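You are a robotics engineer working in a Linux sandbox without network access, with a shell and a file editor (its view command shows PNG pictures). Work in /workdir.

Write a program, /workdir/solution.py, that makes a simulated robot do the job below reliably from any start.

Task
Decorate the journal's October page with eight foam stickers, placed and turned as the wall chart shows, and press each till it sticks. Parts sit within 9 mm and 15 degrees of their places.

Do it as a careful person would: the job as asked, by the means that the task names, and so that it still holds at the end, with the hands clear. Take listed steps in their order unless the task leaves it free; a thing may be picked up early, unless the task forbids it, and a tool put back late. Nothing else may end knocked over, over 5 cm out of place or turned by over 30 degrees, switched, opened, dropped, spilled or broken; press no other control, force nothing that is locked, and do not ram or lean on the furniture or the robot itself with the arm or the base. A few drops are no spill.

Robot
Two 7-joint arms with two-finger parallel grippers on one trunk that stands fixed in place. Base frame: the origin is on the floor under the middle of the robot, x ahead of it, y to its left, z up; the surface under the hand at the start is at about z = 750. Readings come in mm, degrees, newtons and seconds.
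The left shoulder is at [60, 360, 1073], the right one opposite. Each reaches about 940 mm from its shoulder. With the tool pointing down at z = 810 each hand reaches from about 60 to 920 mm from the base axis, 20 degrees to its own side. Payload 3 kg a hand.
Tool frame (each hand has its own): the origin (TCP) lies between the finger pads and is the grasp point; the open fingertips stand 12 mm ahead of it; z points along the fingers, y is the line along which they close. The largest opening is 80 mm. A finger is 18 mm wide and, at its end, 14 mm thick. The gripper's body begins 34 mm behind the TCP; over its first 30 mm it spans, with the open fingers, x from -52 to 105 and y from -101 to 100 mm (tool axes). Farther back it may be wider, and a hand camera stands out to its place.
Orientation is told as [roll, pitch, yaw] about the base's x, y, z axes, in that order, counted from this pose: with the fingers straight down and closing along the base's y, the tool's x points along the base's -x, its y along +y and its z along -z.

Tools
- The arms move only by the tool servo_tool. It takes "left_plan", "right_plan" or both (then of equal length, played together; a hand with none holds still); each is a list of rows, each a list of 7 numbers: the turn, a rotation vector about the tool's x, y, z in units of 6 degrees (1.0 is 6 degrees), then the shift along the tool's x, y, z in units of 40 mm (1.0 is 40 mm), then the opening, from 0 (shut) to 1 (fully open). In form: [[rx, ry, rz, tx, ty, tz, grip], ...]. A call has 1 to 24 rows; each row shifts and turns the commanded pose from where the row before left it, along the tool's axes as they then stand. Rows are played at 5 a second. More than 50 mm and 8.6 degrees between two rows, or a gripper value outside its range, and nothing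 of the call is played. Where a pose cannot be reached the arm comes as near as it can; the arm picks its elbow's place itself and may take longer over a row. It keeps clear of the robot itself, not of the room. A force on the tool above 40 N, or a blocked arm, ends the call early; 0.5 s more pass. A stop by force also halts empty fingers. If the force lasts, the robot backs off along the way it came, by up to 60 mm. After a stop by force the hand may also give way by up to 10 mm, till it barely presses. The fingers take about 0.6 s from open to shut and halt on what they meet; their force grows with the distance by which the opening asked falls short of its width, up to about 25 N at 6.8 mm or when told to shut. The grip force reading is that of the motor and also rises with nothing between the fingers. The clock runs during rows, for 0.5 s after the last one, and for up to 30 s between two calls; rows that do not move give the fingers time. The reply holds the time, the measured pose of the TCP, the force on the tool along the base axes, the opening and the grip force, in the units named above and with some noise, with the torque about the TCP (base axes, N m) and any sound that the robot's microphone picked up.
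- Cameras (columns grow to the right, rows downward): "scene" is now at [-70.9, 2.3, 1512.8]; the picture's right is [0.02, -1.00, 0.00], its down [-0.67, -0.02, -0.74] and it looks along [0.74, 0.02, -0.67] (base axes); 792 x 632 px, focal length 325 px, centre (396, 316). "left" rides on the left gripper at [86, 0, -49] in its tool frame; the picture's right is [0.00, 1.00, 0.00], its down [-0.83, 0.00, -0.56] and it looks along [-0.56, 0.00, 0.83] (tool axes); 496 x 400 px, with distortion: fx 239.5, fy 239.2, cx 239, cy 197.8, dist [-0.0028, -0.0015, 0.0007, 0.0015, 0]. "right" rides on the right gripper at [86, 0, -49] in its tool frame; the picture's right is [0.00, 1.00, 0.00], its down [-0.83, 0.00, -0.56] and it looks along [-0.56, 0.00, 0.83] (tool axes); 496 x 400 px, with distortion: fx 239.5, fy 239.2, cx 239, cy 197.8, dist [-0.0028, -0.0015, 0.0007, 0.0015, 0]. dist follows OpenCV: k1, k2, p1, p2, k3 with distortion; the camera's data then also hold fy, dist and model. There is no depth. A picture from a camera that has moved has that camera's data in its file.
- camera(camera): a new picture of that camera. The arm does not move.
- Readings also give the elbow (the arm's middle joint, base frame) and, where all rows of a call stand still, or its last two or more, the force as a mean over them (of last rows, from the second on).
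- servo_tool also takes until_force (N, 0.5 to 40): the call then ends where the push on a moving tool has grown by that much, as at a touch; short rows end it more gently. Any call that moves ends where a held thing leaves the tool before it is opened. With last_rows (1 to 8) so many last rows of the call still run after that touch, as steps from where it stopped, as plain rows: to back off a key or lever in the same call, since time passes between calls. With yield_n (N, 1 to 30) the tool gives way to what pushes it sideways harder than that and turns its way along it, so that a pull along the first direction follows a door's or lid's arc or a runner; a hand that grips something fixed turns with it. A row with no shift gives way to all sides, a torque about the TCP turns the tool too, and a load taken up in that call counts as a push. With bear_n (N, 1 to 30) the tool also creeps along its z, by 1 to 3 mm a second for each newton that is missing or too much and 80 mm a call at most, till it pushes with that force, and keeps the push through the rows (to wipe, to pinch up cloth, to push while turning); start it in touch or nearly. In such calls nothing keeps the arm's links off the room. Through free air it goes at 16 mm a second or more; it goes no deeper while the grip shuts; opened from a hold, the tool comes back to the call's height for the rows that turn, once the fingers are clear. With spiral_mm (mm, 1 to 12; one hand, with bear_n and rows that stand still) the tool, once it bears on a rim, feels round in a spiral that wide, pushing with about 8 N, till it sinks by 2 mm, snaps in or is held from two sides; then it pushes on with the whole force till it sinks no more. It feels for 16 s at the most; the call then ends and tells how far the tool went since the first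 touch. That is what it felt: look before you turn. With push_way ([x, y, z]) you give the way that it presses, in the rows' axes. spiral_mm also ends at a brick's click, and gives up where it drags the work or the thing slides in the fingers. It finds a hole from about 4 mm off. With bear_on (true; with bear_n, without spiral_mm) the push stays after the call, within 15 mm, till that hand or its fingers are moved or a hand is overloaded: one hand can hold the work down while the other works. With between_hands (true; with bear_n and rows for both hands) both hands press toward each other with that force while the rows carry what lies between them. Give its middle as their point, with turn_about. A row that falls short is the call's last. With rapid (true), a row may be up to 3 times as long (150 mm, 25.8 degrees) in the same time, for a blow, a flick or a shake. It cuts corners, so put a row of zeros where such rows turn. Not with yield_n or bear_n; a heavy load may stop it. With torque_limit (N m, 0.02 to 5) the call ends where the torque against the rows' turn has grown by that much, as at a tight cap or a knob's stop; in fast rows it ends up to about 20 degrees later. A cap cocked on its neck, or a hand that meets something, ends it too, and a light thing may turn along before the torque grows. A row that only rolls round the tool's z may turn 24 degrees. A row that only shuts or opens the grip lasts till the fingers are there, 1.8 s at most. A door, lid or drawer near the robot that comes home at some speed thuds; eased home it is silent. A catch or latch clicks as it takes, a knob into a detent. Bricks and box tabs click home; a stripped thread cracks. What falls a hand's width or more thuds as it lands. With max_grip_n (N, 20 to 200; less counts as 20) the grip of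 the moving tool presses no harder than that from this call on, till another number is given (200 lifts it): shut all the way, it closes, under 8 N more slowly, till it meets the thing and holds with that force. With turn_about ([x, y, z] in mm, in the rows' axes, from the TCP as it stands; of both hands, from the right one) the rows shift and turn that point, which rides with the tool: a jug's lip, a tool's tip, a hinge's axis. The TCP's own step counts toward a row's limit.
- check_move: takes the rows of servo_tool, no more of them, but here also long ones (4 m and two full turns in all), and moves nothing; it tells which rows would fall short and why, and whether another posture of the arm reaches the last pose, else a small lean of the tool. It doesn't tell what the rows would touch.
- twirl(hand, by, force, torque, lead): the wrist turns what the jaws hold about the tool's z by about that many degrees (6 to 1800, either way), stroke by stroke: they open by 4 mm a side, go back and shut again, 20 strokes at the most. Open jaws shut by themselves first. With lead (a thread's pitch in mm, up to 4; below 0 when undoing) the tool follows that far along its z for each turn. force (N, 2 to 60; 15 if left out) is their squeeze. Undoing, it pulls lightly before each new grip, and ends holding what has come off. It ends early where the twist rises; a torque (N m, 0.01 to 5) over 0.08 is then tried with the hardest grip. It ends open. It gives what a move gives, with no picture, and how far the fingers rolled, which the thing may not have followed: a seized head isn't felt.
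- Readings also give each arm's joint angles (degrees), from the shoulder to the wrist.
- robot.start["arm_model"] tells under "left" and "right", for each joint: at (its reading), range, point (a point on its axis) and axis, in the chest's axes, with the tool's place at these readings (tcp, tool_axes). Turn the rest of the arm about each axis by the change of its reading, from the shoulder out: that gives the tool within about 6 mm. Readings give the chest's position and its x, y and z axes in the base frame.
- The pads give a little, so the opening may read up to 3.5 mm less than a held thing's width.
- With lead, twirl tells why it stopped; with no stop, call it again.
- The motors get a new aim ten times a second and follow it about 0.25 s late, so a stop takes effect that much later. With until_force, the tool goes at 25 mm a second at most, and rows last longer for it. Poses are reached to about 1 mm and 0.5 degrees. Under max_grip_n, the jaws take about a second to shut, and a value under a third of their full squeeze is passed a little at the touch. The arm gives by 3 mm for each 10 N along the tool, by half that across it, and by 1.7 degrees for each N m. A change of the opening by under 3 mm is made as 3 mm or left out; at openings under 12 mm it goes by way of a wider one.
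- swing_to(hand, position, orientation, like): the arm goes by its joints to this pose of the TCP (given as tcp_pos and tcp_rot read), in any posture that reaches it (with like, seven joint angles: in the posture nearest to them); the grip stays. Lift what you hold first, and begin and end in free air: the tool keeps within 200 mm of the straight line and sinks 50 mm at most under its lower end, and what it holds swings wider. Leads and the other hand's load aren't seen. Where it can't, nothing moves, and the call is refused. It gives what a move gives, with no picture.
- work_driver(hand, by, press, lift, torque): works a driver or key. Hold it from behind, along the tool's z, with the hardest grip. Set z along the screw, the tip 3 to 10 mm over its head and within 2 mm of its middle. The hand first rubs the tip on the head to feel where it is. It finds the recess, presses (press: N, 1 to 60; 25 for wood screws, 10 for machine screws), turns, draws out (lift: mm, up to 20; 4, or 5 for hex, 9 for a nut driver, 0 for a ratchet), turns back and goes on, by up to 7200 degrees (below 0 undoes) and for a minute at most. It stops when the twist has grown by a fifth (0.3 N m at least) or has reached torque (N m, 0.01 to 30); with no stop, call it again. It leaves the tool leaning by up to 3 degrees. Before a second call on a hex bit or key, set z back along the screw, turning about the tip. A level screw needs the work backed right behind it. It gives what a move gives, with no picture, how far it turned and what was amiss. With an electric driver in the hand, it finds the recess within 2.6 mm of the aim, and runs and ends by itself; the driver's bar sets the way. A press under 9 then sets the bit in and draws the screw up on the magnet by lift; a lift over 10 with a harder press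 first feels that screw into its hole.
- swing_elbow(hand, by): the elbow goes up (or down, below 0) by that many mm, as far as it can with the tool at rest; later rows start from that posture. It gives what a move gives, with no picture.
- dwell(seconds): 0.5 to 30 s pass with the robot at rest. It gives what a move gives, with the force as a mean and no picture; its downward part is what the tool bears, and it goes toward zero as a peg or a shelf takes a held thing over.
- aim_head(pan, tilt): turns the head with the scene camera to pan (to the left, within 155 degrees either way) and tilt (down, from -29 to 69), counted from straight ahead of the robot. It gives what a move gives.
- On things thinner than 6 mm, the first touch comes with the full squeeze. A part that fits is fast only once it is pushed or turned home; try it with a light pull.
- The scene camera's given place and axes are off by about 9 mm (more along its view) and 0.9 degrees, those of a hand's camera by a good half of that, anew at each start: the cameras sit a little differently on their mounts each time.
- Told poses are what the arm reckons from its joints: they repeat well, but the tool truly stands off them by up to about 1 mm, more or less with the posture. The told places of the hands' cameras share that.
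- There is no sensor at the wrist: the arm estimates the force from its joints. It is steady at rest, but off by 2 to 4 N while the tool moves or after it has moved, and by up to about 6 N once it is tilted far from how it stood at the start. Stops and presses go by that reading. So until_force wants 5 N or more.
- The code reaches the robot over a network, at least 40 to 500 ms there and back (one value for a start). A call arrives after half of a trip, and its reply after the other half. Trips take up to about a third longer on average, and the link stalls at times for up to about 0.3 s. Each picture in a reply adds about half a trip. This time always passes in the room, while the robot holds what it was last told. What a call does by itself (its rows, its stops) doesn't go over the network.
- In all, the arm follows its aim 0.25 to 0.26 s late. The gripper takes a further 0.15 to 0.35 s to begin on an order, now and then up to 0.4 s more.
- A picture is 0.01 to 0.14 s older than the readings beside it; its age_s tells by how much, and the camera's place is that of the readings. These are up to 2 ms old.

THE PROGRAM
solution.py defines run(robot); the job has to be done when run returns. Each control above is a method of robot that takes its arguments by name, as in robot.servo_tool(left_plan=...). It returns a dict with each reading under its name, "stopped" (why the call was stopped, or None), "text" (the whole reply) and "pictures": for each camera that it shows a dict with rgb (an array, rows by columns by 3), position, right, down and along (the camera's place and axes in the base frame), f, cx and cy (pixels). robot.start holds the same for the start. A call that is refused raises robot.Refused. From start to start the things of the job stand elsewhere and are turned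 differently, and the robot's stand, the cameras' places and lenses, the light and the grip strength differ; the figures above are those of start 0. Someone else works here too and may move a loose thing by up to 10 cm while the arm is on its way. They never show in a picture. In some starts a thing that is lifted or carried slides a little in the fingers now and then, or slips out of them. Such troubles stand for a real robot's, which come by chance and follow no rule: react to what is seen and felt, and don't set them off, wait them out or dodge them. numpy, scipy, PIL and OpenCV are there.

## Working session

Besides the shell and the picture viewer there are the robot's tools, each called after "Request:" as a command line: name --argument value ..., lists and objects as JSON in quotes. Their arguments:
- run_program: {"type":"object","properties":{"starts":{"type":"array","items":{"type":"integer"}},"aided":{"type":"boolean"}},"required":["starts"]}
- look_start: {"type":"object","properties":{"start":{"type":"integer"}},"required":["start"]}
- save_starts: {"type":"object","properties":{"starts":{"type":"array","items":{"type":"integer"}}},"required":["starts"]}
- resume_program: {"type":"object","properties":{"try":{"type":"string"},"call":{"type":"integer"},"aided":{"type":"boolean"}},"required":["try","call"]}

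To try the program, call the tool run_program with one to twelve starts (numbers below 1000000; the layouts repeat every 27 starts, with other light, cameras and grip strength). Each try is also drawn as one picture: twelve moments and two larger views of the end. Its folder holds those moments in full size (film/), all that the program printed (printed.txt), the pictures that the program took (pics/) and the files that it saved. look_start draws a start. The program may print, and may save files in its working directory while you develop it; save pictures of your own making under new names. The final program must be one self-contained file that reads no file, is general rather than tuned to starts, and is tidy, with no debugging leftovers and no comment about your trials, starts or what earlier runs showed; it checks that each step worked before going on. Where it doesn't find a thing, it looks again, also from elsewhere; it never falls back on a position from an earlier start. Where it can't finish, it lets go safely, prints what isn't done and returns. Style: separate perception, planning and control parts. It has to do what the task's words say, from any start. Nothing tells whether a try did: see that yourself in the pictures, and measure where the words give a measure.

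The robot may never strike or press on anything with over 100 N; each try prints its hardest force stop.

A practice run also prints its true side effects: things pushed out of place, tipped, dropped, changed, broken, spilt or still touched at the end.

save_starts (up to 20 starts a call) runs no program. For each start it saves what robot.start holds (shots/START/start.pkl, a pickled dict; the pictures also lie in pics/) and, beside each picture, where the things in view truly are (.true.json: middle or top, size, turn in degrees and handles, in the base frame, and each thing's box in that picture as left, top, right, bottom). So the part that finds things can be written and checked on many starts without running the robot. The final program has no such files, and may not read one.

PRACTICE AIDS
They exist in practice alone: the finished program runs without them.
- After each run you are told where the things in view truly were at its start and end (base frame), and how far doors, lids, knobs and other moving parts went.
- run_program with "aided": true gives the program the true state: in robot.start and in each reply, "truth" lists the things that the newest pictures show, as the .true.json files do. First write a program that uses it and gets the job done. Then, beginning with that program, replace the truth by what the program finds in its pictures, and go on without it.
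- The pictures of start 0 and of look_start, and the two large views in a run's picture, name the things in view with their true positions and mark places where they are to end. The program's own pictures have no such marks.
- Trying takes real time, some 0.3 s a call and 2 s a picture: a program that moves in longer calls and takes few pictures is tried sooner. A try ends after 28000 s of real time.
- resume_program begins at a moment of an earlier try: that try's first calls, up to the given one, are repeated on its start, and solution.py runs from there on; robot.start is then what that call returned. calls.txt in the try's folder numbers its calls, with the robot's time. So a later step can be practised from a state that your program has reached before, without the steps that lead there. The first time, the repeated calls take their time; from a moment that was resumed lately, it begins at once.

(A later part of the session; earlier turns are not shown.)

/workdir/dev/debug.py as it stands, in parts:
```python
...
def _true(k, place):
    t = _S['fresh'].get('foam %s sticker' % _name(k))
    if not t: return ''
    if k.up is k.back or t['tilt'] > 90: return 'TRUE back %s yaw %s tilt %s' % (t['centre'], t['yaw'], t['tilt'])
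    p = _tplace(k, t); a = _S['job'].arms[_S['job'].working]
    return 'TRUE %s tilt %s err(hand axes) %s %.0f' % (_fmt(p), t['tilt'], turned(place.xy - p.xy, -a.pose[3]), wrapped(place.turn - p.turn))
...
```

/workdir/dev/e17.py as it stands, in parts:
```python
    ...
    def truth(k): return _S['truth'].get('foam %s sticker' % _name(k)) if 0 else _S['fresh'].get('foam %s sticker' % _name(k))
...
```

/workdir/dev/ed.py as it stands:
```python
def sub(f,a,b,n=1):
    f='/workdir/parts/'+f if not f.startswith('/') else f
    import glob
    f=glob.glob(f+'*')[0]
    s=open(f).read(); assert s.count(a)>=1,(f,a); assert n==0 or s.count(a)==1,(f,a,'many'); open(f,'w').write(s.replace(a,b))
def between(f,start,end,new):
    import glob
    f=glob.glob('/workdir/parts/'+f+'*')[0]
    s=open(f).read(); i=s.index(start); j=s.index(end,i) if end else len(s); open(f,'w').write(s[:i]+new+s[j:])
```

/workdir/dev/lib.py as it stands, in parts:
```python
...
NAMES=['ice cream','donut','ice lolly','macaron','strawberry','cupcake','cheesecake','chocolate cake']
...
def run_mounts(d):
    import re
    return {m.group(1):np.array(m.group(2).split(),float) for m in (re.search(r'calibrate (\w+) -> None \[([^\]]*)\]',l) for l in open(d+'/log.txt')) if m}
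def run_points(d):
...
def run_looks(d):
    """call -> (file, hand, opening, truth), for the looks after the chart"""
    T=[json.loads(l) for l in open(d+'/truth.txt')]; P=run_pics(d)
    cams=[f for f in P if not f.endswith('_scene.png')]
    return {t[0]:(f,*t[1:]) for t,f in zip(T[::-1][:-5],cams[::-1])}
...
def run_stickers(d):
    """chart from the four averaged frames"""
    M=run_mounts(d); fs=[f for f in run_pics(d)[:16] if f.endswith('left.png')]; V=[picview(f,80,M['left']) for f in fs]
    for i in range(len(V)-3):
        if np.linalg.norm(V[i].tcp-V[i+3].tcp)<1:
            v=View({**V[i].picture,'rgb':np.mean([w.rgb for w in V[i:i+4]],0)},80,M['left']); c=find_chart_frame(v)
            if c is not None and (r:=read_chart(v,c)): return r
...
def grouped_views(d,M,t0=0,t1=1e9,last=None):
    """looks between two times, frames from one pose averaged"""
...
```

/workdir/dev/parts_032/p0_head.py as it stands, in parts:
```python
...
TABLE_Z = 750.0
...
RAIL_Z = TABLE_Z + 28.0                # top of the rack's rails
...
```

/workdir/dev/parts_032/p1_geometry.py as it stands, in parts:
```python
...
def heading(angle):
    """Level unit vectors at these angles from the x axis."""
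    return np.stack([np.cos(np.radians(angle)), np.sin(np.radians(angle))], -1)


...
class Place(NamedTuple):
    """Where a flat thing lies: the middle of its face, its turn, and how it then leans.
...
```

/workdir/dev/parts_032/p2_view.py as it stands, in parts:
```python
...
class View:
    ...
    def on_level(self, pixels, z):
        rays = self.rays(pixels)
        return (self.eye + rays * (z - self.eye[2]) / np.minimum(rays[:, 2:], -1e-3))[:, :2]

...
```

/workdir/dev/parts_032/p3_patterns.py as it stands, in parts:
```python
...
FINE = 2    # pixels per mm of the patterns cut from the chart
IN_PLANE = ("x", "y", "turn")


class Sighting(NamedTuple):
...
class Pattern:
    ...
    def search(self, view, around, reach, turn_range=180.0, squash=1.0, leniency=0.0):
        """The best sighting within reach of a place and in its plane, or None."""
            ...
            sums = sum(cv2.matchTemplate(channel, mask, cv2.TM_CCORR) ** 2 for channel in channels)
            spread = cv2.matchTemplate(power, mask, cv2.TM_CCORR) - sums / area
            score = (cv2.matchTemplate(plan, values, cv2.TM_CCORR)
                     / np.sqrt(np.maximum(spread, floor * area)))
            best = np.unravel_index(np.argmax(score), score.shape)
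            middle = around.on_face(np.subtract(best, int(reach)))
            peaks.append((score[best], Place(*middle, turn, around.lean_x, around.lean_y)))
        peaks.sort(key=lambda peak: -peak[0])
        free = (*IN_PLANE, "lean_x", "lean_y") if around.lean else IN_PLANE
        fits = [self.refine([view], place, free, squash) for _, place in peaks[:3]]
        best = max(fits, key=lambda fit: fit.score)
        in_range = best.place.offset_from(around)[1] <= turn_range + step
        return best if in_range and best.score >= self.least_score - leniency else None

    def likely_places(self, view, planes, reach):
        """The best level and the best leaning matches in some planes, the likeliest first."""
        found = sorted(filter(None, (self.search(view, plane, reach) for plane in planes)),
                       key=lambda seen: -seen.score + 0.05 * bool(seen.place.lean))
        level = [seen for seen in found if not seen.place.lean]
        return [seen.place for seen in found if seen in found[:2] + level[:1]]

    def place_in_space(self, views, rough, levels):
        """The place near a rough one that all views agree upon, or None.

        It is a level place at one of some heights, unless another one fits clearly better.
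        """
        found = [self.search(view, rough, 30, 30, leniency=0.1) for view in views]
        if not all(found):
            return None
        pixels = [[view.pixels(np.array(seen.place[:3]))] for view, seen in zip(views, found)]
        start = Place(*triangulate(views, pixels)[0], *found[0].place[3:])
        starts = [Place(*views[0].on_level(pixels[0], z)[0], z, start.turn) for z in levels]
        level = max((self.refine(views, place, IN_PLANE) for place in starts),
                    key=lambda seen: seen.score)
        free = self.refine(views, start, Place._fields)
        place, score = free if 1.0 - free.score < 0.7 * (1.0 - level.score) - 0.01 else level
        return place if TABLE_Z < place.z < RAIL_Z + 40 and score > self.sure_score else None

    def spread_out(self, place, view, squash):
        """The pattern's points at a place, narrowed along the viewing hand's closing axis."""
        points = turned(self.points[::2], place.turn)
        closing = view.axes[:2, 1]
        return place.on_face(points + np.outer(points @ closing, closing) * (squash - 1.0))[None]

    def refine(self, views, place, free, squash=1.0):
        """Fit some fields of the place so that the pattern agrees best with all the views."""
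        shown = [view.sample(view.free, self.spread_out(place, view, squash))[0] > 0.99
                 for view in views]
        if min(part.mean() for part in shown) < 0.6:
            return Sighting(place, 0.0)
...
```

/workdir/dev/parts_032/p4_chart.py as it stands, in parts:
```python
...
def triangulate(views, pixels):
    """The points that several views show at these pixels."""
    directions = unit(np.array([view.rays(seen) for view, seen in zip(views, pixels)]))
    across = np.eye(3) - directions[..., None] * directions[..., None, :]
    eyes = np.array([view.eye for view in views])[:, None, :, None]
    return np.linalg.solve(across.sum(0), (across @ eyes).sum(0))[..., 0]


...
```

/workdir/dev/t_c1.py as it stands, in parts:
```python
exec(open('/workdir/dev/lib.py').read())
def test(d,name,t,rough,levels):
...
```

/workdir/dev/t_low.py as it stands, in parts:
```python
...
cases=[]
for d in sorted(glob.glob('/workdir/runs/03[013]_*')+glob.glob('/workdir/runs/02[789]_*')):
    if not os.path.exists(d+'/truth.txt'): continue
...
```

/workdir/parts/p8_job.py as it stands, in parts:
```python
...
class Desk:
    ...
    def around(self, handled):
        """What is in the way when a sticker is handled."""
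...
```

View /workdir/view/a1.png

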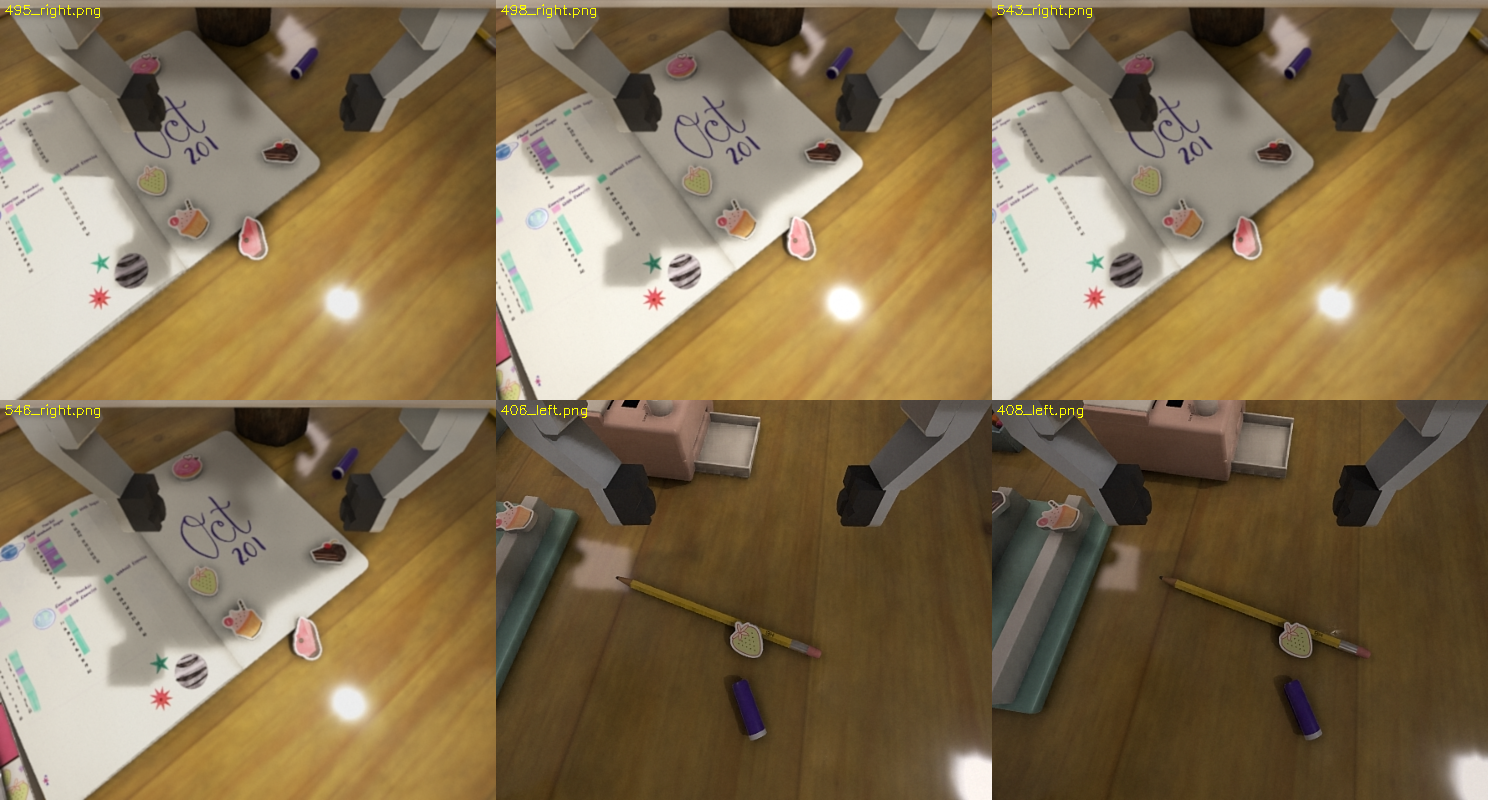

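```bash
cd /workdir && python3 - <<'E'
exec(open('/workdir/dev/ed.py').read())
between('p3','''    def likely_places(''','''    def spread_out(''','''    def likely_places(self, view, planes, reach):
        """The best level and the best leaning matches near some planes, the likeliest first."""
        found = filter(None, (self.search(view, plane, reach, leniency=0.1) for plane in planes))
        found = [seen if seen.score > self.least_score else self.refine([view], seen.place, ASKEW)
                 for seen in found]
        found = sorted((seen for seen in found if seen.score > self.least_score),
                       key=lambda seen: -seen.score + 0.05 * bool(seen.place.lean))
        level = [seen for seen in found if not seen.place.lean]
        return [seen.place for seen in found if seen in found[:2] + level[:1]]

    def place_in_space(self, views, rough, levels):
        """The place near a rough one that all views agree upon, or None.

        It is a level place at one of some heights, unless another one fits clearly better.
        """
        def best_fit(starts, free):
            return max((self.refine(views, place, free) for place in starts),
                       key=lambda seen: seen.score)

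        found = [self.search(view, rough, 30, 30, leniency=0.1) for view in views]
        if not all(found):
            return None
        pixels = [[view.pixels(np.array(seen.place[:3]))] for view, seen in zip(views, found)]
        middle, turn = triangulate(views, pixels)[0], found[0].place.turn
        leans = [found[0].place[4:], *(25.0 * heading(np.arange(0.0, 360.0, 90.0)))]
        free = best_fit((Place(*middle, turn, *lean) for lean in leans), Place._fields)
        level = best_fit((Place(*views[0].on_level(pixels[0], z)[0], z, turn) for z in levels),
                         IN_PLANE)
        leaning = 1.0 - free.score < 0.7 * (1.0 - level.score) - 0.01
        for place, score in [free] if leaning else [level, free]:
            if TABLE_Z < place.z < RAIL_Z + 40 and score > self.sure_score:
                return place
        return None

''')
sub('p3','''IN_PLANE = ("x", "y", "turn")
''','''IN_PLANE = ("x", "y", "turn")
ASKEW = (*IN_PLANE, "lean_x", "lean_y")
''')
sub('p3','''free = (*IN_PLANE, "lean_x", "lean_y") if around.lean else IN_PLANE''','''free = ASKEW if around.lean else IN_PLANE''')
E
sed -n 60,125p parts/p3* | grep -n "def " ; cat > dev/t_conf4.py <<'E'
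# replay every confirm of the logged runs with the present place_in_space
exec(open('/workdir/dev/lib.py').read())
import re,os,time
from multiprocessing import Pool
def work(d):
    out=[]; lines=open(d+'/log.txt').read().split('\n'); M=None; name=None
    for i,l in enumerate(lines):
        if m:=re.search(r' hunt ([a-z ]+)$',l): name=m.group(1)
        m=re.search(r'([\d.]+) c(\d+) +confirm (\w+) \(([^)]*)\) -> (.*)',l)
        if not m: continue
        if M is None: M=run_mounts(d); st,_=run_stickers(d)
        t=float(m.group(1)); V=grouped_views(d,M,t-15,t+1.0,4)[-2:]
        if not(len(V)==2 and 35<np.linalg.norm(V[0].tcp-V[1].tcp)<45): continue
        rough=Place(*map(float,m.group(4).replace('lean','').split())); k=st[NAMES.index(name)]
        p=(k.face if m.group(3)=='tint' else k.back).pattern
        true=None
        for T in map(json.loads,open(d+'/truth.txt')):
            if T[0]<=int(m.group(2)) and 'foam %s sticker'%name in T[3]: true=T[3]['foam %s sticker'%name]
        levels=[754,761,764,782] if rough.x>640 else [754,761]
        r=p.place_in_space(V,rough,levels)
        out.append((d[-13:],t,name,m.group(3),rough,m.group(5).strip(),r,true))
    return out
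ds=[d for d in sorted(glob.glob('/workdir/runs/03[013]_*')) if os.path.exists(d+'/truth.txt')]
R=sum(Pool(2).map(work,ds),[]); pickle.dump([tuple(tuple(x) if isinstance(x,Place) else x for x in r) for r in R],open('/workdir/dev/conf4.pkl','wb'))
n=Counter()
for d,t,name,side,rough,old,r,true in R:
    if not true: continue
    tilt=true[2]; real=np.linalg.norm(np.array(true[0][:2])-rough.xy)<20 and (tilt>90)==(side=='relief'); tl=min(tilt,180-tilt)
    was='None' not in old.split(']')[0][:6] and not old.startswith('None')
    ol=np.hypot(*map(float,old.split('lean')[1].split(')')[0].split())) if 'lean' in old else 0
    n[real,side,was,r is not None]+=1
    if was!=(r is not None) or (r and real and (abs(r.lean-tl)>10 or abs(r.lean-ol)>8)) or (real and not r): print(d,t,name[:6],side,'real' if real else 'FALSE','true tilt',tl,'old',old[:44],'new',r and np.int32(r))
print(n)
E
timeout 570 python3 dev/t_conf4.py
```

```text
17:    def likely_places(self, view, planes, reach):
27:    def place_in_space(self, views, rough, levels):
32:        def best_fit(starts, free):
51:    def spread_out(self, place, view, squash):
57:    def refine(self, views, place, free, squash=1.0):
65:        def observed(guess):
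030_start2012 407.6 macaro tint real true tilt 19 old (880.6 72.9 761.8 11.6 lean -2 19) new [880  72 761  12   0   0]
031_start2028 334.1 strawb relief real true tilt 0 old (691.3 -91.5 753.2 178.7 lean 12 4) new [691 -91 753 178  12   4]
031_start2028 496.8 strawb tint real true tilt 0 old (401.4 -22.5 752.9 130.1 lean -7 17) new [401 -22 752 130  -6  16]
031_start2028 858.3 cheese tint real true tilt 14 old None new [487 147 758  23   4 -15]
031_start2028 863.4 cheese tint real true tilt 14 old None new [487 147 759  24   5 -16]
031_start2028 904.9 cheese tint real true tilt 14 old None new [487 147 758  23   3 -15]
031_start2028 910.0 cheese tint real true tilt 14 old None new [487 147 757  23   3 -16]
031_start2029 688.8 donut tint FALSE true tilt 0 old None new [ 750 -212  775   -3   29  -64]
031_start2030 269.6 cheese relief real true tilt 0 old None new [ 797 -142  761   80    0    0]
031_start2030 274.3 cheese relief real true tilt 0 old (796.4 -142.5 765.0 83.9 lean 4 -31) new [ 797 -142  761   80    0    0]
031_start2030 314.7 cheese relief real true tilt 0 old (796.0 -142.5 764.8 84.3 lean 4 -31) new [ 796 -142  764   84    3  -30]
031_start2030 354.4 cheese relief real true tilt 0 old None new [ 796 -143  765   83    4  -26]
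031_start2030 359.1 cheese relief real true tilt 0 old (796.0 -142.8 765.1 84.6 lean 4 -31) new [ 795 -140  764   75  -28  -11]
031_start2031 151.5 ice cr tint real true tilt 12 old (493.7 241.5 761.0 -6.9) new [493 241 761  -6   0   0]
031_start2031 1009.6 donut tint real true tilt 20 old (495.7 272.8 761.0 7.0) new [495 272 761   7   0   0]
031_start2032 598.5 ice cr tint real true tilt 17 old (701.9 -189.7 760.8 1.1 lean 1 -18) new [ 702 -189  761    1    0    0]
031_start2032 640.2 ice cr tint real true tilt 17 old (702.0 -189.6 760.2 1.1 lean 3 -17) new [ 702 -189  761    0    0    0]
031_start2033 1244.3 macaro tint real true tilt 15 old None new None
031_start2033 1249.8 macaro tint real true tilt 15 old None new None
031_start2033 1260.4 macaro tint real true tilt 15 old None new None
031_start2033 1265.8 macaro tint real true tilt 15 old None new None
033_start3010 724.3 chocol tint real true tilt 52 old None new None
033_start3010 1147.9 chocol tint real true tilt 52 old (767.5 -146.0 764.0 -6.0) new [ 770 -145  773   -7    8   49]
033_start3011 766.1 strawb tint real true tilt 22 old (529.8 17.1 754.0 -44.2) new [530  18 757 -44 -29   6]
033_start3011 797.8 strawb relief FALSE true tilt 22 old None new [529  15 758 -44 -11   2]
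033_start3011 1322.3 cheese tint real true tilt 66 old (795.6 4.9 764.2 -24.4 lean -11 -51) new [796   5 770 -30   5  66]
Counter({(True, 'tint', True, True): 102, (np.False_, 'relief', False, False): 90, (True, 'relief', True, True): 27, (np.False_, 'relief', True, True): 15, (np.False_, 'tint', True, True): 6, (True, 'tint', False, False): 5, (True, 'tint', False, True): 4, (False, 'tint', False, False): 4, (True, 'relief', False, True): 2, (np.False_, 'tint', False, True): 1, (False, 'relief', False, True): 1})
```

```bash
cd /workdir && ls && cat build.sh && wc -l parts/* && ls dev
```

```text
__pycache__
build.sh
dev
parts
pics
runs
shots
solution.py
start0
view
#!/bin/bash
cd /workdir; cat parts/p*.py > solution.py
for f in "$@"; do cat dev/$f.py >> solution.py; done
python3 -m py_compile solution.py && wc -l solution.py
    56 parts/p0_head.py
   126 parts/p1_geometry.py
   157 parts/p2_view.py
   138 parts/p3_patterns.py
   192 parts/p4_chart.py
   167 parts/p5_desk.py
   491 parts/p6_planning.py
   198 parts/p7_control.py
   720 parts/p8_job.py
  2245 total
base.py
brief.py
conf4.pkl
crop.py
debug.py
e1.py
e10.py
e11.py
e12.py
e13.py
e14.py
e15.py
e16.py
e17.py
e18.py
e19.py
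e2.py
e3.py
e4.py
e5.py
e6.py
e7.py
e8.py
e9.py
ed.py
errlog.py
errs.py
fin.py
flips.py
flips2.py
geo.py
grips.py
knock.py
lib.py
lost.py
low.pkl
mkconf.py
mont.py
outl.pkl
parts_024
parts_025
parts_027
parts_028
parts_029
parts_030
parts_032
picks.py
picof.py
pics_between.py
presslog.py
set.pkl
slips.py
sum.sh
t_alt.py
t_back.py
t_back2.py
t_c1.py
t_cal.py
t_cal2.py
t_cal3.py
t_cal4.py
t_cal5.py
t_cal6.py
t_cal7.py
t_cal8.py
t_chart.py
t_chart0.py
t_close.py
t_conf.py
t_conf2.py
t_conf3.py
t_conf4.py
t_desk.py
t_draw.py
t_far.py
t_fit.py
t_gq.py
t_gripdraw.py
t_hover.py
t_l14.py
t_l14b.py
t_last.py
t_layer.py
t_lean.py
t_lean2.py
t_lolly.py
t_lolly2.py
t_low.py
t_low2.py
t_match.py
t_match2.py
t_out.py
t_outl2.py
t_outl3.py
t_outl4.py
t_outl5.py
t_pads.py
t_pens.py
t_plan.py
t_plan2.py
t_plan3.py
t_prof.py
t_route.py
t_set.py
t_shape.py
t_stereo.py
t_straw.py
t_stroke.py
t_tall.py
track.py
```

```bash
cd /workdir && cat parts/p3*
```

```text
# ---------------------------------------------------------------------------------------------
# Perception: finding known flat pictures
# ---------------------------------------------------------------------------------------------

FINE = 2    # pixels per mm of the patterns cut from the chart
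IN_PLANE = ("x", "y", "turn")
ASKEW = (*IN_PLANE, "lean_x", "lean_y")


class Sighting(NamedTuple):
    place: Place
    score: float    # correlation with the pattern; 1 is a perfect match


def standardised(values):
    values = values - values.mean(0)
    return values.ravel() / max(np.linalg.norm(values), 1e-9)


class Pattern:
    """A flat picture of known size, cut from the chart, that can be looked for in views."""

    def __init__(self, layer, sheet, mask, middle, least_score):
        """layer: name of the views' layer that sheet is from; middle: in pixels of sheet."""
        self.layer, self.least_score = layer, least_score
        self.sure_score = least_score + 0.1     # for a match where nothing was expected
        self.sheet, self.mask, self.middle = np.atleast_3d(sheet), mask.astype(np.float32), middle
        self.points = (np.argwhere(mask) - middle) / FINE
        self.values = self.sheet[mask]
        self.radius = int(np.linalg.norm(self.points, axis=1).max()) + 2

    def stencil(self, turn):
        """The pattern so turned, at one pixel per mm: its mask and its standardised values."""
        span = np.arange(-self.radius, self.radius + 1)
        source = (self.middle + FINE * turned(grid(span, span), -turn))[..., ::-1]
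        source = source.astype(np.float32)
        mask = cv2.remap(self.mask, source, None, cv2.INTER_LINEAR) > 0.5
        soft = cv2.GaussianBlur(self.sheet, (0, 0), FINE)
        values = np.atleast_3d(cv2.remap(soft, source, None, cv2.INTER_LINEAR))
        values[mask] = standardised(values[mask]).reshape(-1, values.shape[2])
        return mask.astype(np.float32), values * mask[..., None]

    def search(self, view, around, reach, turn_range=180.0, squash=1.0, leniency=0.0):
        """The best sighting within reach of a place and in its plane, or None."""
        span = np.arange(-int(reach) - self.radius, int(reach) + self.radius + 1)
        points = around.on_face(grid(span, span))
        seen = view.sample(view.free, points) > 0.99
        if seen.sum() < 0.5 * len(self.points) / FINE ** 2:
            return None
        plan = np.atleast_3d(view.sample(getattr(view, self.layer), points))
        plan = (plan - np.median(plan[seen], 0)) * seen[..., None]
        plan = np.atleast_3d(cv2.GaussianBlur(plan, (0, 0), 0.8))
        channels, power = cv2.split(plan), np.sum(plan ** 2, 2)
        floor = 0.1 * self.values.var(0).sum()
        step = min(12.0, 200.0 / self.radius)
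        peaks = []
        for turn in around.turn + step * np.arange(-(turn_range // step), turn_range // step + 1):
            mask, values = self.stencil(turn)
            area = mask.sum()
            sums = sum(cv2.matchTemplate(channel, mask, cv2.TM_CCORR) ** 2 for channel in channels)
            spread = cv2.matchTemplate(power, mask, cv2.TM_CCORR) - sums / area
            score = (cv2.matchTemplate(plan, values, cv2.TM_CCORR)
                     / np.sqrt(np.maximum(spread, floor * area)))
            best = np.unravel_index(np.argmax(score), score.shape)
            middle = around.on_face(np.subtract(best, int(reach)))
            peaks.append((score[best], Place(*middle, turn, around.lean_x, around.lean_y)))
        peaks.sort(key=lambda peak: -peak[0])
        free = ASKEW if around.lean else IN_PLANE
        fits = [self.refine([view], place, free, squash) for _, place in peaks[:3]]
        best = max(fits, key=lambda fit: fit.score)
        in_range = best.place.offset_from(around)[1] <= turn_range + step
        return best if in_range and best.score >= self.least_score - leniency else None

    def likely_places(self, view, planes, reach):
        """The best level and the best leaning matches near some planes, the likeliest first."""
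        found = filter(None, (self.search(view, plane, reach, leniency=0.1) for plane in planes))
        found = [seen if seen.score > self.least_score else self.refine([view], seen.place, ASKEW)
                 for seen in found]
        found = sorted((seen for seen in found if seen.score > self.least_score),
                       key=lambda seen: -seen.score + 0.05 * bool(seen.place.lean))
        level = [seen for seen in found if not seen.place.lean]
        return [seen.place for seen in found if seen in found[:2] + level[:1]]

    def place_in_space(self, views, rough, levels):
        """The place near a rough one that all views agree upon, or None.

        It is a level place at one of some heights, unless another one fits clearly better.
        """
        def best_fit(starts, free):
            return max((self.refine(views, place, free) for place in starts),
                       key=lambda seen: seen.score)

        found = [self.search(view, rough, 30, 30, leniency=0.1) for view in views]
        if not all(found):
            return None
        pixels = [[view.pixels(np.array(seen.place[:3]))] for view, seen in zip(views, found)]
        middle, turn = triangulate(views, pixels)[0], found[0].place.turn
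        leans = [found[0].place[4:], *(25.0 * heading(np.arange(0.0, 360.0, 90.0)))]
        free = best_fit((Place(*middle, turn, *lean) for lean in leans), Place._fields)
        level = best_fit((Place(*views[0].on_level(pixels[0], z)[0], z, turn) for z in levels),
                         IN_PLANE)
        leaning = 1.0 - free.score < 0.7 * (1.0 - level.score) - 0.01
        for place, score in [free] if leaning else [level, free]:
            if TABLE_Z < place.z < RAIL_Z + 40 and score > self.sure_score:
                return place
        return None

    def spread_out(self, place, view, squash):
        """The pattern's points at a place, narrowed along the viewing hand's closing axis."""
        points = turned(self.points[::2], place.turn)
        closing = view.axes[:2, 1]
        return place.on_face(points + np.outer(points @ closing, closing) * (squash - 1.0))[None]

    def refine(self, views, place, free, squash=1.0):
        """Fit some fields of the place so that the pattern agrees best with all the views."""
        shown = [view.sample(view.free, self.spread_out(place, view, squash))[0] > 0.99
                 for view in views]
        if min(part.mean() for part in shown) < 0.6:
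            return Sighting(place, 0.0)
        wanted = np.concatenate([standardised(self.values[::2][part]) for part in shown])

        def observed(guess):
            return np.concatenate([standardised(view.sample(
                getattr(view, self.layer), self.spread_out(Place(*guess), view, squash))[0][part])
                for view, part in zip(views, shown)])

        steps = np.diag([0.4, 0.4, 0.4, 30.0 / self.radius, 2.0, 2.0])[np.isin(Place._fields, free)]
        guess = np.array(place, float)
        for _ in range(20):
            slopes = np.stack([observed(guess + s) - observed(guess - s) for s in steps], 1) / 2
            change = np.linalg.lstsq(slopes, wanted - observed(guess), rcond=None)[0]
            guess += np.clip(change, -3, 3) @ steps
            if np.abs(change).max() < 0.03:
                break
        guess[3] = wrapped(guess[3])
        return Sighting(Place(*guess), float(observed(guess) @ wanted) / len(views))
```

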